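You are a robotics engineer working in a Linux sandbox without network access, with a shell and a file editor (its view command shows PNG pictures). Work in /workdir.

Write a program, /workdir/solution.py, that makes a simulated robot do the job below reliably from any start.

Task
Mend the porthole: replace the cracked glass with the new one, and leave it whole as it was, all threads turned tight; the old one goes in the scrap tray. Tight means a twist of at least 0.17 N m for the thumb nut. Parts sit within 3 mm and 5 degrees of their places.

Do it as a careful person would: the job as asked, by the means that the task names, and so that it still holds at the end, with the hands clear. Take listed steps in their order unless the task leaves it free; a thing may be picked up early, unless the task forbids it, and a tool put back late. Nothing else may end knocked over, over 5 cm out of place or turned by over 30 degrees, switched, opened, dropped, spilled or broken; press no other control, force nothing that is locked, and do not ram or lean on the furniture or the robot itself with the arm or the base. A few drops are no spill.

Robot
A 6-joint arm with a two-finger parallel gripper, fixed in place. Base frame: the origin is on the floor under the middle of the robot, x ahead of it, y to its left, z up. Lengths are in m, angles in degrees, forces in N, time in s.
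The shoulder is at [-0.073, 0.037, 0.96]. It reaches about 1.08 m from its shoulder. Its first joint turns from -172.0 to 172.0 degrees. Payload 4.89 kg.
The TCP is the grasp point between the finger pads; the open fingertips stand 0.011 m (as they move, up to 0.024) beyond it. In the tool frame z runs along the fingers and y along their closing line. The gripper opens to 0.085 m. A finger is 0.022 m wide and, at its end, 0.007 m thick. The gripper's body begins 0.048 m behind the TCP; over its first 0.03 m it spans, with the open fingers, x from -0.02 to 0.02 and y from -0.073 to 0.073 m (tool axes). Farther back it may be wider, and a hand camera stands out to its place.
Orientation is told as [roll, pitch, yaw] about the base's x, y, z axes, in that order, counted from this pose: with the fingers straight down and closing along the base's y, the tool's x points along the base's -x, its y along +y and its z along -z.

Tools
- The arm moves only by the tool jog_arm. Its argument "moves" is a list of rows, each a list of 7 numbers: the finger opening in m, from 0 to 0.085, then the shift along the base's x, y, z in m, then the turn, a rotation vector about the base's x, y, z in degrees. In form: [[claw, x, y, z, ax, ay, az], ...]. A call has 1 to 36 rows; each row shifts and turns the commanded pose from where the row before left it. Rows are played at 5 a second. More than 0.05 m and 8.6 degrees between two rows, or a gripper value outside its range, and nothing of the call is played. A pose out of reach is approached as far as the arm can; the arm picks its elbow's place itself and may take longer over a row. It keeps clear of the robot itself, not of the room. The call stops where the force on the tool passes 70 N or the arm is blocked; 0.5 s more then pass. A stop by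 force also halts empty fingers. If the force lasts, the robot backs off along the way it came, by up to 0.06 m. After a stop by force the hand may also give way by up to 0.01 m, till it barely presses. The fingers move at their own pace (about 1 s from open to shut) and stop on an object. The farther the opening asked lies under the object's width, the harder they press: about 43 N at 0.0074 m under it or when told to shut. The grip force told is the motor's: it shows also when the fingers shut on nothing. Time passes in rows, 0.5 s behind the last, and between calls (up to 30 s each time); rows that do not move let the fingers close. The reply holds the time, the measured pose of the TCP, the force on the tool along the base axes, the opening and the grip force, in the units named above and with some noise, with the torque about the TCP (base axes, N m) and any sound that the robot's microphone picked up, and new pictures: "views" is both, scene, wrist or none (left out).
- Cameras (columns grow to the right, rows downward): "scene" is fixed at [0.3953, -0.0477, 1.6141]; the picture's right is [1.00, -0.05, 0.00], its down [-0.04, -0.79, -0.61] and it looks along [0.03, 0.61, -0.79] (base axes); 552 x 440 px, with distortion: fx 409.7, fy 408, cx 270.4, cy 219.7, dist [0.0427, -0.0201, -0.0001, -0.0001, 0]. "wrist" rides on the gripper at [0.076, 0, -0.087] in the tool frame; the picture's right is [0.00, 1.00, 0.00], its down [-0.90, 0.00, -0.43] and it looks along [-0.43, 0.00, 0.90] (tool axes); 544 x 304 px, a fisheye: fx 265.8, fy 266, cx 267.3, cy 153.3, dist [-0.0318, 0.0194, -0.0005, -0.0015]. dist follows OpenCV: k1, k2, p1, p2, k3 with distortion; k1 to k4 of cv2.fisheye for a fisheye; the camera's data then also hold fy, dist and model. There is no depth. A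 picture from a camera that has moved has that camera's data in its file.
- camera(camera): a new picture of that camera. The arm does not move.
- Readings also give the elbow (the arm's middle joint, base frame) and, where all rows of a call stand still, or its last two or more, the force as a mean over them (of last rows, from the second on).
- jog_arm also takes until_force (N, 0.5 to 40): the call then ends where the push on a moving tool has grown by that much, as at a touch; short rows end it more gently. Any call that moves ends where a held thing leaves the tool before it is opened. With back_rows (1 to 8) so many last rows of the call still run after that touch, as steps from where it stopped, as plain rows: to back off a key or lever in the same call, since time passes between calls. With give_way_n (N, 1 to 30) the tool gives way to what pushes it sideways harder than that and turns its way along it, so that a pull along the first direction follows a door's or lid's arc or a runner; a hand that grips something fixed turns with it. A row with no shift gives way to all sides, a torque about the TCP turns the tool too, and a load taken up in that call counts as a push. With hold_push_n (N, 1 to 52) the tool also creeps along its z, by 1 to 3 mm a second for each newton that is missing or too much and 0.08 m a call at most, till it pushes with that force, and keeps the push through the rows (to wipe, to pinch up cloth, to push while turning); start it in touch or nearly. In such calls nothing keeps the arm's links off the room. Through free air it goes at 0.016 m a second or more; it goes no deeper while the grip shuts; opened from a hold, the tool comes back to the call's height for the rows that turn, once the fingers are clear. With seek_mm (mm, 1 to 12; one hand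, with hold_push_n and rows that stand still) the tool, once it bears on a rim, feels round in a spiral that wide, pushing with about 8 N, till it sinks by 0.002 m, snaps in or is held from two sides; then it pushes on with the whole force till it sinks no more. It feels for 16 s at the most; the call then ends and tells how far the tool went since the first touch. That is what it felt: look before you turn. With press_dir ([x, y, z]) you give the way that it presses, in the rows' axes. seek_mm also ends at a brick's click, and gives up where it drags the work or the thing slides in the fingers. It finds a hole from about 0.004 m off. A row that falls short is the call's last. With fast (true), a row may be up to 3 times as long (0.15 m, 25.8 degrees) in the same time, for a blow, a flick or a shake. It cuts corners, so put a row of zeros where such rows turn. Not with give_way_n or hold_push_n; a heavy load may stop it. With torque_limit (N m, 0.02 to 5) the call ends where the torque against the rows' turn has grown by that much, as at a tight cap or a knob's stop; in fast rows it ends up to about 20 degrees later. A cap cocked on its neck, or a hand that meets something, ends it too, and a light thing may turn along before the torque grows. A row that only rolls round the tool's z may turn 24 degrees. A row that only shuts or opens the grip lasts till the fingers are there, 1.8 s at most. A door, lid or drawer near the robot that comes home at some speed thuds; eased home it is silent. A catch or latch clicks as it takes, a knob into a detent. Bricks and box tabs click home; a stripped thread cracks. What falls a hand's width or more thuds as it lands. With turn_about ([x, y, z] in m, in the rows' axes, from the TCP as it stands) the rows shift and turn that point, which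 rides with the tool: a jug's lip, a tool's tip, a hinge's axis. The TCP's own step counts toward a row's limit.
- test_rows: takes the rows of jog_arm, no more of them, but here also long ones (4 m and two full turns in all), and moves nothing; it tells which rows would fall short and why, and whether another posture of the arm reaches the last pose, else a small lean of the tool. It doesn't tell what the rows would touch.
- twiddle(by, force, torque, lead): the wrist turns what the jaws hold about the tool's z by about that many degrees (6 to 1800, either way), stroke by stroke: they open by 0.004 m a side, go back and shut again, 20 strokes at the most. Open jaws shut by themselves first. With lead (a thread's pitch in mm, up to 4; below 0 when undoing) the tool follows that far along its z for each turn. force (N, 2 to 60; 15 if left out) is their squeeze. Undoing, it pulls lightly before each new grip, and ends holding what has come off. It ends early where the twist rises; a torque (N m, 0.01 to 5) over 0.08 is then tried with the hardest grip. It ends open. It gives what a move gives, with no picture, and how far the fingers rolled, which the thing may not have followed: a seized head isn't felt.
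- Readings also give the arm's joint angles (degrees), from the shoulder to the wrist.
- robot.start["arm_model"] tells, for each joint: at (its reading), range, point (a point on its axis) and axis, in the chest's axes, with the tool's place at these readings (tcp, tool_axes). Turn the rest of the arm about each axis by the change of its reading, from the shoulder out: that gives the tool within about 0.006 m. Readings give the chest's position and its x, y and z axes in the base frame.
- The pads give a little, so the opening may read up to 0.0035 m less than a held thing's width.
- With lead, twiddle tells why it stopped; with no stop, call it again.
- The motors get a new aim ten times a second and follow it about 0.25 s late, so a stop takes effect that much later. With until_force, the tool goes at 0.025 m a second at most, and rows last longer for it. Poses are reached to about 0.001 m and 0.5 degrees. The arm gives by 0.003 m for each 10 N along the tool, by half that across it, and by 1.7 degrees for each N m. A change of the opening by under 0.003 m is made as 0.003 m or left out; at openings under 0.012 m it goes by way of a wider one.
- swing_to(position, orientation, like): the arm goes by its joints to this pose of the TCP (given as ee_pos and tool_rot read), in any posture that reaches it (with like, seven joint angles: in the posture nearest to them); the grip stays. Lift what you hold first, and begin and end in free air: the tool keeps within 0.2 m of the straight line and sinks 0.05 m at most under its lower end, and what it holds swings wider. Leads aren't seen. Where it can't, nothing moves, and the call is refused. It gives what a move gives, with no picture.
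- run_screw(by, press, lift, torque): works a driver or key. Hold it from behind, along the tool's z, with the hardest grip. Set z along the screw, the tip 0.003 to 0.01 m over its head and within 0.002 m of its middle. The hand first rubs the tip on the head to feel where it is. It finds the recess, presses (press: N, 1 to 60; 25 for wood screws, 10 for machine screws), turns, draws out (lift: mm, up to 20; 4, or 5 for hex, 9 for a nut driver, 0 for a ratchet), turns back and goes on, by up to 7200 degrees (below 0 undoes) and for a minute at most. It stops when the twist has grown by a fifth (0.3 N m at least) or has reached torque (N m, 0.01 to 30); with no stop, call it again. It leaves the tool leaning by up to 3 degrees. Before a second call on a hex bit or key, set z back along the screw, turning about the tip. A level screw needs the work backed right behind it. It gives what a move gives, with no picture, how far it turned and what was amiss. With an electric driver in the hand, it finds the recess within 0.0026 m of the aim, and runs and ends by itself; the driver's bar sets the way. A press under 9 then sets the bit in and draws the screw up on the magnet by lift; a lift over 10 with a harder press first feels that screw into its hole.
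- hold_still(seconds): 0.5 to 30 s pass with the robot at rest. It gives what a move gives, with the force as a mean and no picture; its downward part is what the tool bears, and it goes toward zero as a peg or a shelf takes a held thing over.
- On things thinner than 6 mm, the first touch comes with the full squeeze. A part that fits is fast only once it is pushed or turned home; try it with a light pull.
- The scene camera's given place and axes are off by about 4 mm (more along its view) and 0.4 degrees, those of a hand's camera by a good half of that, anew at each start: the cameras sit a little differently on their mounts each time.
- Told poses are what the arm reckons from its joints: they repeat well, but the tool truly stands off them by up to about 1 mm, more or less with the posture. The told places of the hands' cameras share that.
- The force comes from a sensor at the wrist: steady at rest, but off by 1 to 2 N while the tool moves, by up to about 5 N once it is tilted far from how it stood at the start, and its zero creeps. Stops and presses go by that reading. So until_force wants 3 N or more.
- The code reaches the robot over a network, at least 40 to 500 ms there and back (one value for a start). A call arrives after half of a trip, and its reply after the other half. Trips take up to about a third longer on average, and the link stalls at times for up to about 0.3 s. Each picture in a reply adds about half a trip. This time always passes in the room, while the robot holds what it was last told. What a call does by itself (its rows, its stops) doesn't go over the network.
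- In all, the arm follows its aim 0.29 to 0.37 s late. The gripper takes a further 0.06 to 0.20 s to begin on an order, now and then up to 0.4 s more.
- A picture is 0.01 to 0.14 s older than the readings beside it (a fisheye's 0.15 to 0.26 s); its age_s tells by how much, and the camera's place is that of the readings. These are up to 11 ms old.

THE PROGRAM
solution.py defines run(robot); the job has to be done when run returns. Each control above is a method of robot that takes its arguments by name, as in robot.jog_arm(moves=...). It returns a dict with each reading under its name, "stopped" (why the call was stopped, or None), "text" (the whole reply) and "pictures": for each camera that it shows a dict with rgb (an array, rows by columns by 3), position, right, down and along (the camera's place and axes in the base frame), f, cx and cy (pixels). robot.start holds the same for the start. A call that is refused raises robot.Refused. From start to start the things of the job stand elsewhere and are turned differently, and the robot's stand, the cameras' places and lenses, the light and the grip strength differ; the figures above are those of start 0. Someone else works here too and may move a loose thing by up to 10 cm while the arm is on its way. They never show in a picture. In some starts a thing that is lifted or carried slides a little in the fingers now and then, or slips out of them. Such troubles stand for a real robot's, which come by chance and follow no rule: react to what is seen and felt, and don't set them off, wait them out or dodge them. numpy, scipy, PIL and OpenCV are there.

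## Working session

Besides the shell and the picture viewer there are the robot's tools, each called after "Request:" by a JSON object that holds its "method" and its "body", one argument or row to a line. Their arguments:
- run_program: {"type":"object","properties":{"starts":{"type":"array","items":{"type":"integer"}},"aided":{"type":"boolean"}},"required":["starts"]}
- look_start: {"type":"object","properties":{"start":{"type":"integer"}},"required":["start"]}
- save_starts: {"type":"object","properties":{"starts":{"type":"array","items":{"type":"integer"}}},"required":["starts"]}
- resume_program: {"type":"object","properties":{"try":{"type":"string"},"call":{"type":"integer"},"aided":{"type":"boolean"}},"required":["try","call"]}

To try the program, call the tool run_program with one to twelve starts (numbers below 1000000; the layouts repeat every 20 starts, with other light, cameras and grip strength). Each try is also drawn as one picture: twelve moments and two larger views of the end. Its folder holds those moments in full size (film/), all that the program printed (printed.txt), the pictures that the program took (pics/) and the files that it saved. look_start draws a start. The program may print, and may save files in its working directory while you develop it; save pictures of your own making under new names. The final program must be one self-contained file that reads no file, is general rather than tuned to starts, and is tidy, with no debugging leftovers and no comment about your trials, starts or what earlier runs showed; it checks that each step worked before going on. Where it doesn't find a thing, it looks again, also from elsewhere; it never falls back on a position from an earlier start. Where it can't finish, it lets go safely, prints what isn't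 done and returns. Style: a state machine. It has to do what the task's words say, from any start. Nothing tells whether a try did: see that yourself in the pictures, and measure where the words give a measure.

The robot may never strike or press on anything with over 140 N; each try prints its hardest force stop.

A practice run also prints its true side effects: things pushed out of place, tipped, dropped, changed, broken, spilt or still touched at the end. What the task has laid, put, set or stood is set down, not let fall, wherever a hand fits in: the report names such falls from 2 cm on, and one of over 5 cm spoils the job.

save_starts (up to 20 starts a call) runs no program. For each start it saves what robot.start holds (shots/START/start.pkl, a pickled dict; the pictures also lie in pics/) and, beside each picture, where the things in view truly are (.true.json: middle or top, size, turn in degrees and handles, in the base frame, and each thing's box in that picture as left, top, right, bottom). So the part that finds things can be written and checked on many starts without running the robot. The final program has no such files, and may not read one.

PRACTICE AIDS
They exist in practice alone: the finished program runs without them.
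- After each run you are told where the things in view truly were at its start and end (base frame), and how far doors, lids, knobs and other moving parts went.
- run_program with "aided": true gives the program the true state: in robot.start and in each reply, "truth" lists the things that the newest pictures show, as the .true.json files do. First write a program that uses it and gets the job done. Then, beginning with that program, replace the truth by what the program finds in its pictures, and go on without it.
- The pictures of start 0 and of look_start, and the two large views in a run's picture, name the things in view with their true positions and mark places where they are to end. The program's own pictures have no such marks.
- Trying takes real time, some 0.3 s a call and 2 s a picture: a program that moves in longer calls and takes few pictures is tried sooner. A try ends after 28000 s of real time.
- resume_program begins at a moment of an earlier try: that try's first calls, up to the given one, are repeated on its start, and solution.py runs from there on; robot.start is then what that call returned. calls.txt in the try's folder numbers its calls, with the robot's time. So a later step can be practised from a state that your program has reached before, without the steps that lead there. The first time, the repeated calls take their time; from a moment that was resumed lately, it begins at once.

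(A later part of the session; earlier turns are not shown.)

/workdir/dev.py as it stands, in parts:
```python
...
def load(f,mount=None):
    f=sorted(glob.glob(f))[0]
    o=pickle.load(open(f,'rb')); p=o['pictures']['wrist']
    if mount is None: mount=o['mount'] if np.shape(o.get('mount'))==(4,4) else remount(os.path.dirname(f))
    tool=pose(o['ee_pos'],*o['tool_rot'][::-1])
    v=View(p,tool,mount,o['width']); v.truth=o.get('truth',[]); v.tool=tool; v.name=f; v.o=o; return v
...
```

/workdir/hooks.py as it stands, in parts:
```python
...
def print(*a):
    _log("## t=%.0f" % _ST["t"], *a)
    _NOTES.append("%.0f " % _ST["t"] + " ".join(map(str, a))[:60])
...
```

```bash
cd /workdir; for s in 360 361 362; do echo "=== $s"; grep -h "^PROF" runs/024_start$s/log.txt | sed -e 's/PROF //' | cut -c1-170; done
```

```text
=== 360
MODE new
COUNT start [-177, -176, -170] [808, 808, 808] [(0.0, 0)] t=846
TRIAL centre
PLAY 0 1.3 -0.9 [0.41, 0.3, 0.41, 0.38, 1.97, 2.28, 5.25] [-1.37, -0.94, -1.1, -1.06, -1.31, -0.41, -0.66, -0.41, -0.66, 0.97, 1.51, 1.53, 4.19]
PLAY 90 1.0 -1.2 [-0.33, -0.03, -0.32, -0.09, 1.94, 1.79, 4.1] [-3.89, -3.98, -0.66, -0.56, -0.28, -0.46, 0.43, 0.26, 0.12, 0.56, 0.52, 1.46, 1.77, 5.58]
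PLAY yaw 1.2 -1.4 [0.02, 0.02, 0.07, 0.15] [-0.03, -0.02, -0.02, -0.03, -0.01, -0.01, 0.04, 0.16]
PLAY 0 1.1 -0.8 [0.35, 0.3, 1.14, 0.65, 0.91, 2.2, 3.65] [-3.72, -1.45, -1.13, -0.81, -1.09, -0.92, -0.94, -0.85, -0.73, -0.69, 0.42, 1.84, 3.2]
first -177..31: 1 1 2 1 0 3 1 2 3 2 3 2 1 4 4 2 4 2 3 4 3 4 3 4 3 4
second -176..32: 0 2 1 0 1 2 0 2 2 1 0 1 1 1 0 0 0 0 2 2 3 3 3 3 4 5
third -170..30: 3 0 3 0 2 2 1 2 3 1 1 0 1 0 2 2 -1 1 2 3 2 3 4 5 6
COUNT centre [-169, -170, -170] [808, 808, 808] [(1.0, 0)] t=1044
TRIAL 0
PUSH (np.float64(0.000676799199321021), [-0.16, 1.01, 1.32, 1.42, 3.98])
first -169..31: -1 1 1 1 3 -1 0 2 1 2 0 3 -1 2 3 2 2 1 2 -1 2 0 2 0 1
second -170..30: 0 0 2 0 2 1 0 2 1 -1 0 0 2 2 2 3 4 3 2 2 2 3 3 5 6
third -170..30: 0 1 3 3 1 1 1 3 2 3 3 4 0 3 3 0 3 3 4 3 3 3 4 3 5
COUNT 0 [-170, -169, -170] [808, 808, 808] [(1.0, 0)] t=1171
TRIAL 180
PUSH (np.float64(0.0011028527737739124), [-0.78, -0.58, 0.06, -0.32, -0.58, 3.37])
first -170..30: 1 2 1 2 2 1 -1 0 1 2 2 1 1 1 1 2 2 1 -1 2 2 2 1 1 2
second -169..31: 3 1 3 4 2 3 0 1 0 1 2 3 1 1 0 1 1 4 5 5 4 5 4 12 9
third -170..30: 1 2 3 2 1 2 0 0 1 1 -1 1 0 0 -1 -2 0 0 -1 1 1 1 1 2 2
COUNT 180 [-172, -170, -170] [808, 808, 808] [(1.0, 0)] t=1299
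TRIAL left
PLAY 0 0.5 -1.6 [-0.16, 0.59, 2.26, 2.25, 1.98, 3.92] [-4.02, -3.65, -0.1, -0.13, -0.24, -0.03, -0.01, 0.74, 0.65, 0.44, 0.33, 1.83, 2.14, 2.98]
PLAY 90 1.1 -1.2 [-0.24, -0.35, 1.14, 0.26, 1.96, 1.92, 4.06] [-4.19, -4.25, -0.33, -0.37, -0.5, -0.16, 2.21, 0.44, 0.38, 0.23, 0.4, 1.8, 1.68, 4.9]
PLAY yaw 0.8 -1.7 [0.02, 0.09] [-0.02, -0.01, -0.02, -0.02, 0.02, 0.09, 0.13]
ROT (np.float64(1.141306742458994), [0.01, 0.01, 0.03, 0.04, 0.16])
second -170..30: 1 2 1 0 1 0 2 1 1 2 -1 0 0 -3 0 -2 0 3 1 0 1 1 0 0 2
third -170..30: 0 1 1 1 1 1 0 2 1 2 1 4 1 1 2 0 1 0 3 1 3 1 5 2 3
COUNT left [-172, -169, -170] [808, 808, 808] [(1.0, 0)] t=1441
TRIAL right
PLAY 0 0.7 -1.1 [0.04, -0.06, 0.3, 0.68, 1.54, 2.91] [-2.61, -0.55, -0.41, -0.28, -0.3, 0.07, -0.01, 0.19, -0.25, 1.82, 2.14, 2.14, 4.46]
PLAY 90 0.9 -0.9 [0.24, 0.0, 0.28, 2.99] [-0.65, -0.62, -0.72, -0.51, 0.07, 0.44, -0.03, 0.35, 1.4, 1.46, 5.02]
PLAY yaw 1.7 -1.6 [-0.0, 0.02, 0.02, 0.06, 0.13] [-0.01, 0.0, -0.01, -0.01, 0.0, -0.02, -0.01, 0.04, 0.04, 0.16]
ROT (np.float64(-2.31724868879229), [-0.02, -0.02, -0.02, 0.04, -0.01, 0.05, 0.1])
third -170..30: 2 2 3 1 1 0 3 1 2 3 1 4 3 1 4 1 0 4 4 5 5 4 4 1 6
second -169..31: 1 2 3 1 3 3 3 1 3 0 3 3 3 2 3 2 2 3 3 3 3 3 3 3 5
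COUNT right [-172, -169, -171] [808, 808, 808] [(0.0, 0)] t=1584
PLAY 0 1.4 -0.5 [-0.14, -0.24, -0.63, 1.3, 1.32, 2.73] [-0.66, -0.48, -0.48, -0.35, 0.78, 0.35, 0.44, 0.49, 2.14, 2.22, 4.64]
PLAY 90 0.7 -1.1 [1.93, 2.13, 1.94, 1.96, 4.92] [-4.9, -1.18, -0.99, -1.28, -1.26, -0.84, -0.46, -0.21, -0.31, -0.11, -0.01, 1.05, 1.34, 4.84]
PLAY yaw 1.3 -0.8 [0.02, 0.06, 0.08, 0.18] [-0.03, -0.01, -0.01, -0.01, -0.01, 0.03, 0.15]
PLAY 0 1.6 -0.3 [-0.05, -0.03, -0.14, 1.03, -0.08, -0.08, 3.28] [-3.36, 0.15, -0.05, 0.21, 0.25, 0.17, 0.48, 0.07, 0.34, 1.35, 1.67, 1.92, 4.94]
third -171..-31: -2 2 1 2 0 3 2 2 1 0 3 1 4 3
second -169..-29: 0 1 1 2 1 1 0 2 1 2 1 2 3 2
first -172..-33: -2 0 2 2 1 2 1 0 3 2 4 0 1 16
third -31..-16: 2 4 6
second -29..-14: 2 4 5
first -33..-18: 15 3 1
COUNT round [-20, -14, -16] [808, 807, 807] [(1.0, 0)] t=1769
third -16..-1: 3 21 2
second -14..1: 3 7 10
first -20..-5: 1 2 2
COUNT round [-5, 1, -1] [807, 807, 807] [(1.0, 0)] t=1811
third -1..13: 8 15 16
second 1..16: 8 19 23
first -5..9: 2 5 25
COUNT round [9, 11, 13] [807, 807, 807] [(1.0, 0)] t=1853
third 13..28: 7 13 9
second 11..26: 30 31 27
first 9..23: 14 34 34
COUNT round [11, 12, 14] [807, 807, 807] [(1.0, 0)] t=1894
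third 14..29: 17 20 14
second 12..26: 28 34 24
first 11..25: 14 33 37
COUNT round [12, 13, 18] [807, 807, 807] [(1.0, 0)] t=1936
third 18..32: 20 18 12
second 13..28: 31 32 25
first 12..26: 10 28 36
COUNT round [12, 14, 18] [807, 807, 807] [(1.0, 0)] t=1977
third 18..-27: 1 -17 -14 -11 -17 -38 -32 -26 -21
second 14..-31: -4 -6 -7 -4 -5 -5 -4 -20 -1
first 12..-33: -2 -3 -3 -2 -2 -3 -11 -5 -2
=== 361
MODE new
COUNT start [-177, -178, -179] [808, 808, 808] [(0.0, 0)] t=903
TRIAL centre
PLAY 0 0.6 -1.1 [0.39, 0.88, 0.5, 0.4, 4.11] [-3.72, -1.0, -0.8, -0.89, -1.1, -0.23, 0.11, -0.1, -0.02, 2.66]
PLAY 90 1.0 -1.2 [-0.1, -0.01, 0.26, 1.9, 1.9, 1.91, 4.62] [-4.93, -3.14, -0.64, -0.42, -0.4, -0.39, 0.11, 0.07, 0.15, 0.36, 0.19, 3.27]
PLAY yaw 1.5 -1.2 [-0.0, -0.01, 0.04, 0.14] [0.0, 0.02, 0.02, 0.03, 0.03, 0.04, 0.04, 0.18]
PLAY 0 1.0 -1.0 [-0.13, -0.12, 0.24, 1.27, 1.46, 1.69, 4.74] [-4.65, -2.9, -0.65, -0.39, -0.09, -0.26, 0.18, -0.29, -0.01, -0.29, 0.01, 1.54, 4.56]
first -177..31: 0 2 4 4 4 2 3 3 3 1 3 3 3 0 3 2 2 -2 2 -4 2 3 1 1 4 3
second -178..31: 0 2 4 4 3 2 4 2 6 2 2 2 1 4 4 4 3 0 3 3 3 3 4 5 5 5
third -179..29: 3 2 1 2 2 1 3 3 5 3 4 3 3 3 1 3 3 2 3 4 5 3 3 5 4 3
COUNT centre [-175, -170, -172] [808, 808, 808] [(0.0, 0)] t=1117
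TRIAL 0
PUSH (np.float64(0.0007535258026888127), [-0.01, -0.21, -0.22, -0.08, 3.01])
first -175..33: 4 3 4 3 4 1 4 3 3 3 0 2 1 3 2 2 0 1 2 1 2 3 3 2 2 5
second -170..30: 3 3 3 2 0 2 3 2 2 1 2 3 0 2 1 2 2 3 2 3 5 7 5 7 3
third -172..28: 2 2 2 4 3 3 2 3 4 4 2 5 5 1 3 4 3 4 4 3 6 4 5 3 5
COUNT 0 [-172, -168, -169] [808, 808, 808] [(0.0, 0)] t=1258
TRIAL 180
PUSH (np.float64(0.001679735997417216), [0.19, 0.19, 0.26, 0.07, 1.07, 1.66, 1.87, 1.85, 3.07])
first -172..28: 0 2 1 1 2 2 3 4 2 2 2 1 2 1 2 2 2 2 2 3 2 2 3 4 3
second -168..32: -1 2 2 0 1 2 0 3 2 1 -1 1 -1 0 4 2 0 3 5 1 7 4 8 11 12
third -169..-42: 1 1 4 2 4 3 3 4 3 8 8 5 7 7 9 21
COUNT 180 [-171, -170, -170] [808, 808, 808] [(0.0, 0)] t=1390
TRIAL left
PLAY 0 1.3 -0.6 [-0.16, 0.46, 0.43, 0.16, 0.26, 3.97] [-0.64, -0.44, -0.64, -0.55, 0.1, -0.3, -0.41, 0.02, 2.56]
PLAY 90 0.9 -1.4 [0.38, 0.59, 0.29, 2.54] [-2.26, -0.79, -0.51, -0.69, -0.23, -0.64, -0.25, -0.41, 0.2, -0.35, -0.36, 3.52]
PLAY yaw 0.9 -2.3 [0.01, 0.01, 0.13] [0.01, 0.02, 0.01, 0.01, 0.0, 0.02, 0.01, 0.01, 0.13]
ROT (np.float64(0.17444194079996578), [0.02, -0.0, 0.22])
second -170..30: 0 2 2 1 1 3 2 1 2 2 2 3 2 3 3 2 2 3 1 3 3 1 5 3 3
third -170..30: 2 0 3 3 1 2 3 3 2 1 4 3 1 1 1 3 3 3 4 4 3 4 6 4 4
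COUNT left [-171, -170, -170] [808, 808, 808] [(0.0, 0)] t=1539
TRIAL right
PLAY 0 0.2 -1.9 [0.08, 1.95, 2.38, 4.47] [-4.47, -0.78, -1.09, -0.69, -0.67, -0.68, -0.06, -0.23, -0.04, 0.86, 1.83, 2.41, 2.45, 4.7]
PLAY 90 0.6 -1.5 [-0.49, -0.39, -0.1, -0.29, -0.1, 3.88] [-3.85, -0.09, 0.09, -0.21, 0.21, 0.79, 0.16, 0.47, 0.15, 0.79, 0.57, 0.27, 4.56]
PLAY yaw 0.7 -2.2 [0.02, 0.03, 0.1] [-0.05, 0.03, 0.03, 0.02, -0.01, -0.01, 0.01, 0.08, 0.16]
ROT (np.float64(-2.7814547851286306), [0.0, -0.01, -0.03, 0.01, 0.0, 0.16])
third -170..29: -1 1 1 1 1 2 0 4 2 3 3 1 2 1 3 4 0 0 4 3 0 3 3 1 4
second -170..30: 0 3 2 3 2 1 3 1 3 1 -1 2 2 5 2 3 1 2 2 2 1 1 2 4 6
COUNT right [-171, -169, -169] [808, 808, 808] [(-1.0, 0)] t=1697
PLAY 0 1.2 -0.8 [-0.59, -0.38, -0.18, -0.38, 1.43, 2.03, 2.56] [-2.65, -2.84, -2.62, -0.43, -0.03, 0.47, 0.21, 0.61, 0.4, 0.29, 1.35, 1.71, 1.8, 5.18]
PLAY 90 0.6 -1.5 [0.13, -0.06, 0.9, 2.69] [-0.84, -0.16, -0.44, 0.19, -0.03, 0.55, 0.15, 0.28, 1.09, 1.43, 4.91]
PLAY yaw 1.5 -2.1 [-0.01, 0.01, 0.06, 0.11] [0.01, 0.04, 0.04, 0.06, 0.04, 0.03, 0.01, 0.04, 0.08, 0.11]
PLAY 0 0.1 -1.4 [-0.0, 0.96, 4.4] [-3.99, -0.8, -0.78, -0.59, -0.5, -0.59, 0.19, 0.01, 0.0, 1.9, 3.86]
third -169..-29: 4 3 6 5 4 5 3 5 3 2 4 5 5 2
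second -169..-59: 2 3 10 3 3 5 15 13 6 9 24
first -171..-31: 1 3 4 2 1 4 2 4 3 3 4 5 2 3
third -29..-14: 3 4 3
second -59..-44: 14 20 13
first -31..-16: -1 2 3
COUNT round [-17, -55, -16] [808, 807, 807] [(0.0, 0)] t=1898
third -16..-2: 3 8 19
second -55..-40: 26 22 13
first -17..-2: 3 1 1
COUNT round [-2, -54, -2] [807, 807, 807] [(0.0, 0)] t=1940
third -2..12: 12 26 38
second -54..-39: 20 25 14
first -2..13: 2 3 2
COUNT round [13, -54, 1] [807, 807, 807] [(0.0, 0)] t=1983
third 1..15: 10 25 40
second -54..-39: 24 25 16
first 13..28: 2 5 6
COUNT round [28, -54, 2] [807, 807, 807] [(0.0, 0)] t=2026
third 2..16: 2 22 40
second -54..-39: 25 24 17
first 28..43: -1 9 10
COUNT round [42, -55, 3] [807, 807, 807] [(0.0, 0)] t=2071
third 3..17: 1 20 37
second -55..-40: 23 23 16
first 42..57: 14 19 20
COUNT round [56, -54, 4] [807, 807, 807] [(0.0, 0)] t=2114
third 4..-41: -5 -7 -6 -7 -3 -6 -19 -17 -3
second -54..-98: -2 -3 -4 -2 -3 -5 -7 -8 -1
first 56..12: 0 -7 -7 -6 -15 -3 -3 -3 -4
=== 362
MODE old
COUNT start [-178, -177, -178] [808, 808, 808] [(0.0, 0)] t=826
TRIAL centre
PLAY 0 1.1 -0.7 [0.14, -0.11, -0.04, 2.04, 2.73] [-2.85, -0.91, -0.42, -0.02, -0.02, -0.12, 0.08, -0.02, 2.73]
PLAY 90 0.9 -1.2 [1.47, 1.68, 1.57, 1.59, 3.9] [-4.06, -1.08, -0.71, -0.82, -1.0, 0.14, 0.1, 0.31, 0.04, 2.05, 2.42, 4.82]
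PLAY yaw 0.8 -1.4 [0.02, 0.04, 0.12] [-0.1, -0.03, -0.02, -0.02, -0.03, 0.0, 0.14]
PLAY 0 1.2 -0.7 [0.22, 0.16, 0.1, 2.12, 2.69] [-2.83, -1.0, -0.57, -0.02, 0.08, 0.25, 0.02, 0.0, 2.63]
first -178..-3: 2 1 2 0 3 2 0 2 1 1 2 1 1 2 1 1 1 -2 4 12 19 24
second -177..7: 1 2 2 1 1 1 1 3 1 2 1 3 1 2 2 2 3 3 3 2 15 17 24
third -178..-2: 1 1 3 3 3 3 2 2 2 3 1 3 3 2 2 1 2 2 4 12 17 25
COUNT centre [-156, -177, -157] [808, 808, 808] [(0.0, 0)] t=993
TRIAL 0
PUSH (np.float64(0.0003742114571229207), [0.13, 0.12, 3.28])
first -156..3: -1 1 0 0 0 1 1 0 0 1 1 1 0 3 -1 0 8 7 17 22
second -177..7: 0 2 1 2 1 2 3 1 1 1 3 1 0 1 1 0 1 1 3 8 13 18 25
third -157..3: 0 1 1 1 1 1 3 1 2 1 0 2 1 1 3 1 6 5 14 21
COUNT 0 [-177, -178, -178] [808, 808, 808] [(0.0, 0)] t=1102
TRIAL 180
PUSH (np.float64(0.0010507106019779255), [0.02, -0.24, 1.3, 0.22, 0.24, 2.79])
first -177..-2: 0 2 3 2 1 2 3 1 1 2 2 1 0 2 1 2 0 0 4 9 17 23
second -178..-2: -1 1 1 2 2 2 -1 1 0 1 1 3 2 1 1 1 3 4 1 7 13 20
third -178..-10: 0 3 3 3 3 2 2 3 2 4 1 4 2 4 2 2 4 3 4 11 20
COUNT 180 [-157, -176, -169] [808, 808, 808] [(0.0, 0)] t=1214
TRIAL left
PLAY 0 0.2 -1.6 [0.02, 0.18, 2.38, 4.99] [-4.77, -0.29, -0.18, -0.22, -0.16, 0.33, 0.31, 0.22, 0.26, 0.29, 2.01, 4.98]
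PLAY 90 0.8 -1.4 [-0.27, -0.39, 0.25, 2.07, 2.07, 3.99] [-3.71, -0.03, -0.02, 0.06, 0.09, 0.11, -0.12, -0.28, -0.14, 1.37, 0.76, 0.57, 4.25]
PLAY yaw 1.7 -0.9 [0.02, 0.02, 0.01, 0.07, 0.16] [-0.01, 0.0, 0.0, 0.0, 0.0, -0.02, 0.02, 0.17]
ROT (np.float64(1.611563024658949), [0.01, -0.0, -0.0, 0.16])
second -176..-0: 1 2 2 1 3 2 1 3 1 1 3 2 4 2 2 0 0 3 4 12 14 21
third -169..-1: 2 2 4 2 3 2 2 2 2 2 2 3 2 3 3 4 3 5 15 19 25
COUNT left [-157, -177, -167] [808, 808, 808] [(0.0, 0)] t=1342
TRIAL right
PLAY 0 0.8 -1.1 [-0.1, 0.3, 0.61, 2.12, 2.14, 4.51] [-4.29, -1.07, -0.71, -0.87, -0.85, -0.91, 0.0, 0.06, -0.04, -0.1, -0.1, 2.73]
PLAY 90 0.9 -1.1 [0.76, 0.99, 0.96, 1.87, 2.34, 4.78] [-4.55, -0.78, -0.8, -0.49, -0.49, -0.33, -0.28, -0.38, -0.08, 2.02, 1.94, 1.88, 4.34]
PLAY yaw 2.1 -0.6 [-0.0, 0.01, 0.02, -0.0, 0.07, 0.14] [-0.12, 0.01, 0.0, 0.01, 0.02, 0.01, 0.02, 0.15]
ROT (np.float64(-0.7876960182176163), [0.0, -0.01, 0.0, 0.01, 0.15])
third -167..-7: 1 2 2 4 2 2 0 3 2 3 1 3 1 2 2 3 1 6 15 22
second -177..-1: 2 1 2 4 2 3 1 1 3 3 3 3 1 2 3 5 4 1 5 10 13 21
COUNT right [-157, -177, -169] [808, 808, 808] [(0.0, 0)] t=1471
PLAY 0 0.7 -1.1 [0.12, -0.18, 0.12, 2.89] [-0.45, -0.38, -0.45, -0.36, -0.26, 0.0, -0.08, -0.06, 2.54]
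PLAY 90 0.7 -1.3 [0.06, 1.58, 1.94, 1.8, 4.67] [-4.65, -0.25, 0.22, 0.36, 0.28, 0.12, -0.12, -0.04, -0.02, 0.64, 2.32, 2.42, 2.48, 3.85]
PLAY yaw 1.2 -0.9 [0.01, 0.07, 0.07, 0.12] [-0.09, -0.01, -0.03, -0.01, 0.0, 0.03, 0.15]
PLAY 0 1.2 -0.8 [0.08, -0.12, 0.53, 0.31, 1.4, 1.71, 2.66] [-2.68, -2.66, -0.56, -0.27, -0.21, 0.32, 0.41, 0.33, 0.2, 0.57, 3.66]
third -169..-29: 2 1 0 3 1 3 1 1 0 2 1 1 4 2
second -177..-26: -1 1 0 1 -4 2 0 1 1 1 1 1 2 3 1
first -157..-27: 2 3 2 3 3 2 3 4 5 2 3 5 7
third -29..-14: 6 11 17
second -26..-12: 7 6 14
first -27..-13: 13 16 18
COUNT round [-13, -16, -13] [808, 807, 807] [(0.0, 0)] t=1648
third -13..2: 18 27 30
second -16..-2: 17 25 23
first -13..1: 20 26 24
COUNT round [-1, -6, -2] [807, 807, 807] [(0.0, 0)] t=1691
third -2..13: 14 0 26
second -6..9: 28 31 34
first -1..14: 13 6 28
COUNT round [0, 2, -1] [807, 807, 807] [(0.0, 0)] t=1733
third -1..14: 13 6 26
second 2..17: 14 36 36
first 0..15: 14 3 24
COUNT round [0, 2, -1] [807, 807, 807] [(0.0, 0)] t=1772
third -1..14: 13 -9 25
second 2..17: 12 35 36
first 0..14: 14 5 23
COUNT round [0, 2, -1] [807, 807, 807] [(0.0, 0)] t=1813
third -1..14: 13 -2 28
second 2..17: 13 35 38
first 0..15: 14 5 23
COUNT round [1, 2, -1] [807, 807, 807] [(0.0, 0)] t=1853
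third -1..-45: -21 -11 -17 -31 -28 -16 -14 -8 -4
second 2..-42: -27 -27 -20 -14 -11 -2 -4 -3 -4
first 1..-44: -15 -9 -21 -23 -22 -17 -13 -10 -6
```

```bash
cd /workdir && for s in 366 371 375 379; do echo "=== $s"; grep -h "^PROF" runs/024_start$s/log.txt | sed -e 's/PROF //' | grep -v "^PLAY\|^PUSH\|^ROT" | python3 -c "
import sys,re
out=[]
for l in sys.stdin:
    l=l.strip()
    if l.startswith('COUNT'):
        if 'round' in l: out.append(l[12:].split('[(')[0]+'\n')
        else: out.append('\n')
    elif re.match('first|second|third',l):
        h,v=l.split(':'); v=v.split()
        if len(v)>10:
            i=next((i for i,x in enumerate(v) if abs(int(x))>5),len(v)); v=['~%d'%i]+v[i:] 
        out.append(h.replace('first','A').replace('second','B').replace('third','C')+': '+' '.join(v)+' |')
    else: out.append(l)
print(' '.join(out))
"; done
```

```text
=== 366
MODE new 
 TRIAL centre A -178..30: ~26 | B -178..30: ~25 6 | C -179..29: ~26 | 
 TRIAL 0 A -168..32: ~25 | B -171..29: ~23 8 9 | C -170..30: ~25 | 
 TRIAL 180 A -172..28: ~25 | B -171..29: ~17 14 4 6 5 7 6 10 25 | C -170..30: ~25 | 
 TRIAL left B -182..26: ~24 7 5 | C -170..30: ~14 6 2 2 5 5 3 5 1 3 5 5 | 
 TRIAL right C -168..32: ~25 | B -170..30: ~25 | 
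 C -170..-30: ~14 | B -170..-30: ~13 12 | A -171..-31: ~14 | C -30..-15: 0 5 1 | B -30..-15: 5 6 7 | A -31..-17: -1 2 12 | [-17, -21, -13] [808, 807, 807] 
 C -13..2: 7 13 11 | B -21..-6: 2 8 10 | A -17..-2: 9 17 3 | [-7, -6, 2] [807, 807, 807] 
 C 2..17: 8 19 11 | B -6..9: 4 16 18 | A -7..8: 2 1 2 | [8, 9, 8] [807, 807, 807] 
 C 8..23: 18 20 12 | B 9..24: 6 11 36 | A 8..23: 1 4 4 | [23, 10, 9] [807, 807, 807] 
 C 9..24: 21 25 14 | B 10..25: 12 2 33 | A 23..38: 18 20 12 | [27, 10, 10] [807, 807, 807] 
 C 10..25: 25 26 19 | B 10..25: 10 -1 30 | A 27..42: 22 23 16 | [29, 11, 11] [807, 807, 807] 
 C 11..-33: -9 -17 -15 -9 -9 -8 -5 -4 -13 | B 11..-33: -6 -8 -6 -3 -4 -4 -10 -23 -18 | A 29..-15: -1 -1 -1 -1 -1 -7 -6 -14 -23 |
=== 371
MODE new 
 TRIAL centre A -178..30: ~26 | B -177..31: ~22 6 4 4 5 | C -170..30: ~24 7 | 
 TRIAL 0 A -169..31: ~25 | B -169..31: ~25 | C -170..30: ~23 6 6 | 
 TRIAL 180 A -171..29: ~25 | B -169..30: ~25 | C -170..30: ~25 | 
 TRIAL left B -169..31: ~25 | C -170..30: ~25 | 
 TRIAL right C -169..31: ~25 | B -169..30: ~25 | 
 C -170..-30: ~14 | B -169..-50: ~10 10 44 | A -171..-31: ~14 | C -30..-15: 3 4 3 | B -50..-36: 23 18 7 | A -31..-16: 0 0 2 | [-17, -56, -16] [808, 808, 807] 
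 C -16..-2: 9 16 23 | B -56..-42: 25 22 12 | A -17..-2: 1 2 4 | [-2, -56, -5] [807, 808, 807] 
 C -5..10: 6 9 8 | B -56..-41: 22 19 8 | A -2..13: 0 3 3 | [13, -57, 10] [807, 808, 807] 
 C 10..25: 14 11 17 | B -57..-42: 22 20 11 | A 13..28: 2 5 9 | [28, -57, 24] [807, 808, 807] 
 C 24..39: 15 -8 19 | B -57..-42: 18 19 9 | A 28..43: 4 11 14 | [41, -58, 25] [807, 808, 807] 
 C 25..40: 11 11 19 | B -58..-44: 20 20 11 | A 41..56: -1 15 17 | [51, -58, 25] [807, 808, 807] 
 C 25..-19: -15 -1 -23 -21 -15 -9 -10 -11 -25 | B -58..-103: -3 -2 -4 -3 -4 -3 -5 -12 -3 | A 51..6: -11 -7 -7 -7 -6 -5 -6 -9 -5 |
=== 375
MODE new 
 TRIAL centre A -181..27: ~26 | B -178..29: ~25 7 | C -178..30: ~26 | 
 TRIAL 0 A -170..30: ~25 | B -169..31: ~25 | C -171..29: ~25 | 
 TRIAL 180 A -170..30: ~25 | B -170..30: ~21 8 3 6 8 | C -170..30: ~25 | 
 TRIAL left B -170..30: ~25 | C -170..31: ~25 | 
 TRIAL right C -170..30: ~25 | B -170..30: ~25 | 
 C -170..-30: ~14 | B -170..-30: ~14 | A -170..-30: ~14 | C -30..-15: 0 2 4 | B -30..-16: 2 3 -3 | A -30..-15: 3 6 15 | [-16, -16, -15] [808, 807, 807] 
 C -15..0: 2 5 13 | B -16..-2: 2 5 16 | A -16..-1: 0 4 3 | [-2, -6, -1] [807, 807, 807] 
 C -1..14: 5 8 10 | B -6..8: 17 10 12 | A -2..14: -1 2 2 | [13, -4, 14] [807, 807, 807] 
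 C 14..29: 3 14 18 | B -4..11: 18 17 9 | A 13..28: 1 12 25 | [24, -2, 27] [807, 807, 807] 
 C 27..42: 9 19 11 | B -2..13: 22 16 10 | A 24..39: 14 4 16 | [25, -2, 33] [807, 807, 807] 
 C 33..48: 24 31 25 | B -2..12: 22 15 7 | A 25..40: 18 11 18 | [26, -1, 42] [807, 807, 807] 
 C 42..-2: -16 -21 -15 -12 -13 -10 -8 -35 -38 | B -1..-46: -4 -2 -3 -3 -2 -3 -10 -8 -11 | A 26..-19: -3 -3 -3 -2 -3 -2 -4 -11 -4 |
=== 379
MODE new 
 TRIAL centre A -180..28: ~26 | B -178..30: ~23 6 18 9 | C -170..-43: ~9 7 6 2 3 4 11 26 | 
 TRIAL 0 A -171..-19: ~12 6 10 6 5 4 9 21 | B -173..27: ~22 6 3 4 | C -169..31: ~25 | 
 TRIAL 180 A -169..31: ~25 | B -171..-19: ~5 6 4 4 5 4 7 16 10 10 6 6 7 16 28 | C -170..30: ~25 | 
 TRIAL left B -182..26: ~26 | C -169..30: ~21 9 0 3 4 | 
 TRIAL right C -168..32: ~25 | B -170..30: ~21 6 4 4 3 | 
 C -169..-29: ~14 | B -170..-81: 1 3 3 2 2 2 2 4 20 | A -170..-30: ~14 | C -29..-14: 5 5 6 | B -81..-66: 9 11 3 | A -30..-15: 0 16 13 | [-19, -75, -14] [808, 808, 807] 
 C -14..0: 4 8 11 | B -75..-60: 0 3 2 | A -19..-4: 1 2 4 | [-5, -60, 0] [807, 808, 807] 
 C -0..14: 4 10 8 | B -60..-45: 0 3 3 | A -5..10: 0 5 3 | [9, -45, 15] [807, 807, 807] 
 C 15..29: 8 17 16 | B -45..-30: 10 23 15 | A 9..24: 8 7 12 | [24, -39, 27] [807, 807, 807] 
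 C 27..42: 15 9 21 | B -39..-25: 21 28 22 | A 24..39: 6 27 41 | [29, -36, 28] [807, 807, 807] 
 C 28..42: 16 6 18 | B -36..-21: 29 30 26 | A 29..44: 3 20 25 | [31, -35, 28] [807, 807, 807] 
 C 28..-17: -12 -6 -23 -22 -19 -15 -39 -34 -29 | B -35..-80: 3 -2 -3 -4 -4 -7 -16 -27 -4 | A 31..-13: -3 -5 -6 -5 -5 -5 -5 -3 -4 |
```

```bash
cd /workdir && for s in 369 373 367; do echo "=== $s"; grep -h "^PROF" runs/024_start$s/log.txt | sed -e 's/PROF //' | grep -v "^PLAY\|^PUSH\|^ROT" | python3 -c "
import sys,re
out=[]
for l in sys.stdin:
    l=l.strip()
    if l.startswith('COUNT'):
        if 'round' in l: out.append(l[12:].split('[(')[0]+'\n')
        else: out.append('\n')
    elif re.match('first|second|third',l):
        h,v=l.split(':'); v=v.split()
        if len(v)>10:
            i=next((i for i,x in enumerate(v) if abs(int(x))>5),len(v)); v=['~%d'%i]+v[i:] 
        out.append(h.replace('first','A').replace('second','B').replace('third','C')+': '+' '.join(v)+' |')
    else: out.append(l)
print(' '.join(out))
"; done; grep -h "^##" runs/024_start*/log.txt | cut -c1-120
```

```text
=== 369
MODE old 
 TRIAL centre A -178..-3: ~20 13 20 | B -179..-4: ~19 7 12 21 | C -179..29: ~26 | 
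 TRIAL 0 A -173..-6: ~19 11 19 | B -174..1: ~18 7 15 15 23 | C -170..30: ~3 6 3 4 5 2 3 3 3 1 3 4 4 4 4 4 3 2 3 2 4 3 2 | 
 TRIAL 180 A -170..-3: ~18 10 15 23 | B -179..-4: ~19 10 19 21 | C -172..28: ~25 | 
 TRIAL left B -173..2: ~18 9 15 16 21 | C -170..30: ~25 | 
 TRIAL right C -171..29: ~25 | B -179..-4: ~19 6 14 19 | 
 C -170..-30: ~14 | B -174..-34: ~14 | A -170..-30: ~14 | C -30..-15: 1 2 -1 | B -34..-20: 2 4 7 | A -30..-16: 2 8 10 | [-16, -19, -16] [808, 807, 808] 
 C -16..-1: 1 2 3 | B -19..-5: 16 21 25 | A -16..-2: 11 21 27 | [-2, -5, -1] [807, 807, 808] 
 C -1..14: 0 2 4 | B -5..9: 28 37 36 | A -2..12: 27 33 37 | [4, 2, 14] [807, 807, 808] 
 C 14..29: 0 2 2 | B 2..16: 18 37 33 | A 4..18: 14 33 36 | [4, 2, 29] [807, 807, 808] 
 C 29..44: 3 3 2 | B 2..16: 19 34 35 | A 4..18: 18 36 39 | [4, 2, 43] [807, 807, 808] 
 C 43..58: 2 3 1 | B 2..16: 21 40 38 | A 4..18: 19 37 37 | [4, 2, 58] [807, 807, 808] 
 C 58..13: -4 -3 -3 -3 -4 1 -5 -2 -5 | B 2..-43: -29 -22 -19 -13 -7 -5 -3 -4 -3 | A 4..-41: -25 -18 -13 -9 -8 -1 0 -1 -2 |
=== 373
MODE old 
 TRIAL centre A -178..-3: ~19 6 12 21 | B -178..-3: ~19 12 16 27 | C -181..10: ~20 6 12 18 26 | 
 TRIAL 0 A -168..7: ~18 6 8 16 26 | B -157..2: ~16 9 9 18 22 | C -159..17: ~18 10 12 14 24 | 
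 TRIAL 180 A -176..-1: ~19 8 15 22 | B -177..-10: ~19 10 19 | C -181..3: ~20 8 16 22 | 
 TRIAL left B -169..-10: ~17 7 14 22 | C -160..15: ~18 11 13 17 22 | 
 TRIAL right C -179..5: ~20 9 16 25 | B -167..-8: ~17 7 15 22 | 
 C -163..-33: ~13 | B -169..-30: ~13 7 | A -169..-29: ~14 | C -33..-18: 2 3 3 | B -30..-15: 7 12 18 | A -29..-14: 2 5 9 | [-15, -14, -18] [808, 807, 807] 
 C -18..-3: 6 13 19 | B -14..0: 19 25 26 | A -15..-0: 14 21 11 | [-4, -2, -4] [807, 807, 807] 
 C -4..10: 23 30 21 | B -2..13: 16 -1 27 | A -4..10: 23 28 32 | [6, -2, 5] [807, 807, 807] 
 C 5..20: 29 45 35 | B -2..13: 13 0 26 | A 6..20: 41 42 32 | [6, -2, 12] [807, 807, 807] 
 C 12..27: 34 43 35 | B -2..13: 18 6 25 | A 6..20: 41 41 30 | [6, -2, 12] [807, 807, 807] 
 C 12..27: 38 43 33 | B -2..13: 15 1 24 | A 6..21: 42 42 32 | [6, -2, 12] [807, 807, 807] 
 C 12..-33: -26 -25 -18 -14 -10 -5 -6 -5 -5 | B -2..-46: -24 -15 -16 -26 -23 -16 -13 -9 -3 | A 6..-39: -24 -23 -17 -14 -10 -7 -5 -3 -3 |
=== 367
MODE old 
 TRIAL centre A -180..3: ~20 7 13 22 | B -179..-4: ~19 8 16 22 | C -170..5: ~18 6 11 18 24 | 
 TRIAL 0 A -160..15: ~18 9 8 18 23 | B -162..5: ~17 7 11 15 22 | C -176..-1: ~19 11 17 25 | 
 TRIAL 180 A -178..13: ~20 8 15 18 37 | B -178..-3: ~19 7 16 23 | C -169..6: ~18 8 13 19 25 | 
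 TRIAL left B -163..4: ~18 9 18 23 | C -176..-0: ~19 9 17 25 | 
 TRIAL right C -170..-3: ~18 8 11 19 | B -177..-2: ~19 9 18 25 | 
 C -174..-34: ~14 | B -164..-35: ~13 | A -161..-32: ~13 | C -34..-20: 3 5 6 | B -35..-20: 4 3 8 | A -32..-17: 0 1 1 | [-16, -20, -20] [808, 807, 807] 
 C -20..-5: 6 13 19 | B -20..-6: 14 20 25 | A -16..-2: 5 11 15 | [-3, -6, -10] [808, 807, 807] 
 C -10..5: 18 10 -3 | B -6..8: 15 2 20 | A -3..11: 21 26 23 | [9, -5, -8] [807, 807, 807] 
 C -8..6: 21 11 4 | B -5..9: 17 9 14 | A 9..23: 26 40 33 | [13, 0, -14] [807, 807, 807] 
 C -14..0: 10 7 19 | B -0..14: 26 31 22 | A 13..27: 31 42 31 | [13, 7, -11] [807, 807, 807] 
 C -11..3: 14 6 16 | B 7..21: 40 33 24 | A 13..27: 35 43 33 | [13, 7, -10] [807, 807, 807] 
 C -10..-55: -14 -5 -15 -11 -6 -5 -5 -4 -4 | B 7..-38: -27 -32 -27 -21 -13 -10 -5 -6 -5 | A 13..-32: -25 -21 -16 -12 -6 -3 -2 -3 -2 |
## t=2030 Done: the porthole has its new glass and is tight; the old glass is in the tray.
## t=578 fit guard: the held part slipped out of the fingers
## t=2173 Done: the porthole has its new glass and is tight; the old glass is in the tray.
## t=1906 Done: the porthole has its new glass and is tight; the old glass is in the tray.
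## t=91 find new glass: the new glass is not to be found
## t=698 fit nuts: the fingers did not close on the first nut
## t=767 fit nuts: the held part slipped out of the fingers
## t=793 fit nuts: the first nut cannot be taken where it lies
## t=2315 Done: the porthole has its new glass and is tight; the old glass is in the tray.
## t=2339 Done: the porthole has its new glass and is tight; the old glass is in the tray.
## t=2051 Done: the porthole has its new glass and is tight; the old glass is in the tray.
## t=529 fit bezel: the held part slipped out of the fingers
## t=573 fit bezel: the bezel finds nothing to rest on
## t=1166 fit bezel: the held part slipped out of the fingers
## t=1303 Not done: fit bezel, fit guard, fit nuts, tighten nuts, test nuts
## t=442 fit new glass: the fingers met something on their way to the new glass
## t=2003 Done: the porthole has its new glass and is tight; the old glass is in the tray.
## t=633 fit nuts: the held part slipped out of the fingers
## t=792 fit nuts: the fingers did not close on the first nut
## t=933 fit nuts: the fingers did not close on the first nut
## t=1043 fit nuts: the hand finds no room for the first nut
## t=1161 fit nuts: the fingers did not close on the first nut
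## t=1282 fit nuts: the fingers did not close on the first nut
## t=1404 fit nuts: the first nut cannot be taken where it lies
## t=1404 Not done: fit nuts, tighten nuts, test nuts
## t=1944 Done: the porthole has its new glass and is tight; the old glass is in the tray.
## t=491 fit new glass: the held part slipped out of the fingers
## t=775 fit nuts: the fingers did not close on the second nut
## t=2370 Done: the porthole has its new glass and is tight; the old glass is in the tray.
## t=2072 Done: the porthole has its new glass and is tight; the old glass is in the tray.
```

```bash
cd /workdir && python3 - <<'EOF'
import pickle,glob,re
for d in sorted(glob.glob('runs/02[34]_start*')):
    L=open(d+'/log.txt').read().split('\n')
    mode=[l for l in L if 'PROF MODE' in l]
    if not mode: continue
    st=None;out={}
    for l in L:
        if l.startswith('== STATE'): st=l.split()[2]
        m=re.match(r'  pic (\d+)',l)
        if m and st in('find_porthole','fit_new_glass','fit_bezel','fit_guard','tighten_nuts'):
            out.setdefault(st,[]).append(int(m.group(1)))
    def z(n,names):
        o=pickle.load(open(d+'/%03d.pkl'%n,'rb')); T=o['truth']
        fr=[t for t in T if t['name']=='porthole frame']
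        return [round(1000*t['centre'][2]) for nm in names for t in T if t['name'].endswith(nm) and abs(t['centre'][0]-fr[0]['centre'][0])<0.02 and abs(t['centre'][1]-fr[0]['centre'][1])<0.02]
    N=['glass','gasket','bezel','guard']
    print(d[5:],mode[0][10:16],z(out['find_porthole'][-1],N),z(out['fit_new_glass'][-1],N),z(out['fit_bezel'][-1],N),z(out['fit_guard'][-1],N))
o=pickle.load(open('runs/024_start360/003.pkl','rb'))
for t in o['truth']: print(t)
EOF
```

```text
023_start340 ('new' [776, 783, 792, 806] [776] [776, 784, 792] [776, 784, 792, 807]
023_start341 ('new' [776, 783, 792, 806] [776] [776, 783, 792] [776, 783, 792, 806]
023_start342 ('new' [776, 783, 792, 806] [776] [776, 784, 792] [776, 783, 792, 806]
023_start347 ('old' [776, 783, 792, 806] [776] [776, 784, 792] [776, 783, 792, 806]
023_start349 ('old' [776, 783, 792, 806] [776] [776, 783, 792] [776, 783, 792, 806]
023_start350 ('new' [776, 783, 792, 806] [776] [776, 784, 792] [776, 783, 792, 806]
023_start351 ('old' [776, 783, 792, 806] [776] [776, 783, 792] [776, 783, 792, 806]
023_start352 ('new' [776, 783, 792, 806] [776] [776, 784, 792] [776, 783, 792, 806]
023_start353 ('new' [776, 783, 792, 806] [776] [776, 784, 792] [776, 783, 792, 806]
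023_start355 ('new' [776, 783, 792, 806] [776] [776, 783, 792] [776, 783, 792, 806]
023_start359 ('old' [776, 783, 792, 806] [776] [776, 784, 792] [776, 783, 792, 806]
024_start360 new [776, 783, 792, 806] [776] [776, 783, 792] [776, 783, 792, 806]
024_start361 new [776, 783, 792, 806] [776] [776, 783, 792] [776, 783, 792, 806]
024_start362 old [776, 783, 792, 806] [776] [776, 784, 792] [776, 784, 792, 807]
024_start366 new [776, 783, 792, 806] [776] [776, 784, 792] [776, 784, 792, 807]
024_start367 old [776, 783, 792, 806] [776] [776, 783, 792] [776, 783, 792, 806]
024_start369 old [776, 783, 792, 806] [776] [776, 784, 792] [776, 784, 792, 807]
024_start371 new [776, 783, 792, 806] [776] [776, 783, 792] [776, 783, 792, 806]
024_start373 old [776, 783, 792, 806] [776] [776, 783, 792] [776, 783, 792, 806]
024_start375 new [776, 783, 792, 806] [776] [776, 784, 792] [776, 784, 792, 807]
024_start379 new [776, 783, 792, 806] [776] [776, 784, 792] [776, 784, 792, 807]
{'name': 'porthole frame', 'centre': [0.502, 0.466, 0.774], 'size': [0.17, 0.17, 0.069], 'yaw': -97.0, 'tilt': 0, 'foot_top_z': [0.74, 0.809]}
{'name': 'glass', 'centre': [0.572, 0.324, 0.758], 'size': [0.052, 0.052, 0.016], 'yaw': -171.0, 'tilt': 0, 'foot_top_z': [0.75, 0.766]}
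{'name': 'porthole gasket', 'centre': [0.502, 0.466, 0.783], 'size': [0.058, 0.058, 0.008], 'yaw': -97.0, 'tilt': 0, 'foot_top_z': [0.779, 0.787]}
{'name': 'porthole bezel', 'centre': [0.514, 0.464, 0.792], 'size': [0.099, 0.088, 0.009], 'yaw': -97.0, 'tilt': 0, 'foot_top_z': [0.787, 0.796]}
{'name': 'porthole guard', 'centre': [0.514, 0.464, 0.806], 'size': [0.099, 0.088, 0.02], 'yaw': -97.0, 'tilt': 0, 'foot_top_z': [0.796, 0.816]}
{'name': 'thumb nut', 'centre': [0.549, 0.46, 0.807], 'size': [0.025, 0.025, 0.014], 'yaw': -97.0, 'tilt': 0, 'foot_top_z': [0.8, 0.814]}
{'name': 'thumb nut', 'centre': [0.484, 0.509, 0.807], 'size': [0.025, 0.025, 0.014], 'yaw': -97.0, 'tilt': 0, 'foot_top_z': [0.8, 0.814]}
{'name': 'thumb nut', 'centre': [0.474, 0.428, 0.807], 'size': [0.025, 0.025, 0.014], 'yaw': -97.0, 'tilt': 0, 'foot_top_z': [0.8, 0.814]}
{'name': 'cracked glass', 'centre': [0.502, 0.466, 0.776], 'size': [0.052, 0.052, 0.016], 'yaw': -97.0, 'tilt': 0, 'foot_top_z': [0.768, 0.784]}
{'name': 'scrap', 'top': [0.535, 0.66, 0.744], 'size': [0.124, 0.114], 'yaw': -78.0}
{'name': 'scrap tray', 'centre': [0.535, 0.66, 0.756], 'size': [0.13, 0.12, 0.032], 'yaw': -78.0, 'tilt': 0, 'foot_top_z': [0.74, 0.772]}
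{'name': 'porthole parts board', 'centre': [0.618, 0.229, 0.745], 'size': [0.23, 0.23, 0.01], 'yaw': -93.0, 'tilt': 0, 'foot_top_z': [0.74, 0.75]}
{'name': 'duster', 'centre': [0.648, 0.819, 0.76], 'corners': [[0.546, 0.872, 0.757], [0.53, 0.824, 0.741], [0.76, 0.739, 0.765], [0.742, 0.867, 0.742]], 'top_z': 0.807, 'own_corners': [[0.53, 0.824, 0.741], [0.651, 0.878, 0.741], [0.76, 0.739, 0.765], [0.728, 0.833, 0.758]], 'lies_open': 0.21}
{'name': 'white plug', 'centre': [0.546, 0.085, 0.746], 'size': [0.012, 0.012, 0.05], 'yaw': -90.0, 'tilt': 90, 'foot_top_z': [0.74, 0.752]}
{'name': 'leaflet', 'centre': [0.91, 0.479, 0.873], 'size': [0.42, 0.193, 0.265], 'yaw': -89.0, 'tilt': 0, 'foot_top_z': [0.74, 1.005]}
{'name': 'white plug', 'centre': [0.546, 0.055, 0.746], 'size': [0.012, 0.012, 0.05], 'yaw': -90.0, 'tilt': 90, 'foot_top_z': [0.74, 0.752]}
```

```bash
cd /workdir && python3 - <<'EOF'
import pickle,glob,re
for d in sorted(glob.glob('runs/02[34]_start*')):
    L=open(d+'/log.txt').read().split('\n')
    mode=[l for l in L if 'PROF MODE' in l]
    if not mode: continue
    st=None;out=[];last=None
    for l in L:
        if l.startswith('== STATE'): st=l.split()[2]
        m=re.match(r'  pic (\d+)',l)
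        if m and st in('fit_guard','fit_nuts','tighten_nuts'):
            o=pickle.load(open(d+'/%03d.pkl'%int(m.group(1)),'rb')); T=o['truth']
            fr=[t for t in T if t['name']=='porthole frame']
            if not fr: continue
            near=lambda t,r: abs(t['centre'][0]-fr[0]['centre'][0])<r and abs(t['centre'][1]-fr[0]['centre'][1])<r
            z=[round(1000*t['centre'][2]) for nm in('gasket','guard') for t in T if t['name'].endswith(nm) and near(t,0.02)]
            n=sum(1 for t in T if t['name']=='thumb nut' and near(t,0.06) and t['centre'][2]<0.812)
            if len(z)==2 and z[1]<810:
                s='%d%d'%(z[0]%10,z[1]%10)
                if (st,n)!=last: out.append('|%s%d'%(st[4],n)); last=(st,n)
                out.append(s)
    print(d[5:],mode[0][10:16],' '.join(out)[:230])
EOF
```

```text
023_start340 ('new' |g0 47 47 47 47 47 47
023_start341 ('new' |g0 36 36 36 36 36 36 36 |g1 36 47 47 47 47 |g2 47 37 47 47 47 |g3 37 37 37 37 37 47 47 47 37 37 36
023_start342 ('new' |g0 47 47 47 47 47 47 47 |g1 36 47 47 47 47 |g2 47 47 47 47 47 |g3 47 47 36 36 36 36 36 36 36 36 36
023_start347 ('old' |g0 47 47 47 47 47 47 47 |g1 47 47 36 36 36 |g2 36 47 36 36 36 |g3 36 36 36 36 36 36 36 36 36 36 36
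023_start349 ('old' |g0 36 36 36 36 36 36 36 |g1 36 36 36 36
023_start350 ('new' |g0 47 47 47 47 47 47 47 |g1 37 37 47 47 47 |g2 47 47 47 47 47 |g3 47 47 47 47 47 47 47 37 37 36 36
023_start351 ('old' |g0 36 36 36 36 36 36 36 |g1 36 36 36 36 36 |g2 36 47 36 36 36 |g3 36 36 36 36 36 36 36 36 36 36 36
023_start352 ('new' |g0 36 36 36 36 36 36 36 |g1 36 47 36 36 36 |g2 36 36 36 36 36 |g3 36 47 47 36 37 36 36 36 36 36 36
023_start353 ('new' |g0 36 36 36 36 36 36 36 |g1 36 47 47 47 47 |g2 37 37 47 47 47 |g3 47 47 47 47 47 36 37 36 36 36 36
023_start355 ('new' |g0 36 36 36 36 36 36 36 |g1 36 36 36 36
023_start359 ('old' |g0 47 47 47 47 47 47 47 |g1 47 36 36 36 36 |g2 36 47 36 36 36 |g3 36 47 36 36 36 36 36 36 36 36 36
024_start360 new |g0 36 36 36 36 |n0 36 36 36 |n1 36 36 36 36 |n2 36 36 36 36 |n3 36 36 36 36 36 47 36 36 36 36 36 36 36
024_start361 new |g0 36 36 36 36 |n0 36 36 36 |n1 36 36 36 36 |n2 36 36 36 36 |n3 36 36 36 36 36 36 36 36 36 36 36 36 36
024_start362 old |g0 47 47 47 47 |n0 47 47 47 |n1 47 47 47 47 |n2 36 36 36 36 |n3 36 36 36 36 36 36 36 36 36 36 36 36 36
024_start366 new |g0 47 47 47 47 |n0 47 47 47 47 47 47 47 47 47 47 47 47 47 47 47 47 47 47 |n1 36 36 36 36 |n2 36 36 36 36 |n3 36 36 36 47 47 36 36 36 36 36 36 36 36
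024_start367 old |g0 36 36 36 36 |n0 36 36 36 |n1 36 36 36 36 |n2 36 36 36 36 |n3 36 36 36 36 36 36 36 36 36 36 36 36 36
024_start369 old |g0 47 47 47 47 |n0 47 47 47 |n1 47 47 47 47 |n2 36 36 36 36 |n3 36 36 36 36 36 36 36 36 36 36 36 36 36
024_start371 new |g0 36 36 36 36 |n0 36 36 36 |n1 36 36 36 36 |n2 36 36 36 36 |n3 36 36 36 36 36 36 36 36 36 36 36 36 36
024_start373 old |g0 36 36 36 36 |n0 36 36 36 |n1 36 36 36 36 |n2 36 36 36 36 |n3 36 36 36 36 36 36 36 36 36 36 36 36 36
024_start375 new |g0 47 47 47 47 |n0 47 47 47 |n1 36 36 36 36 36 36 36 36 36 36 36 36 36 36 36 |n2 36 36 36 36 |n3 36 36 36 36 36 36 36 36 36 36 36 36 36
024_start379 new |g0 47 47 47 47 |n0 47 47 47 |n1 47 47 47 47 |n2 47 47 47 47 |n3 47 47 36 36 36 36 36 36 36 36 36 36 36
```

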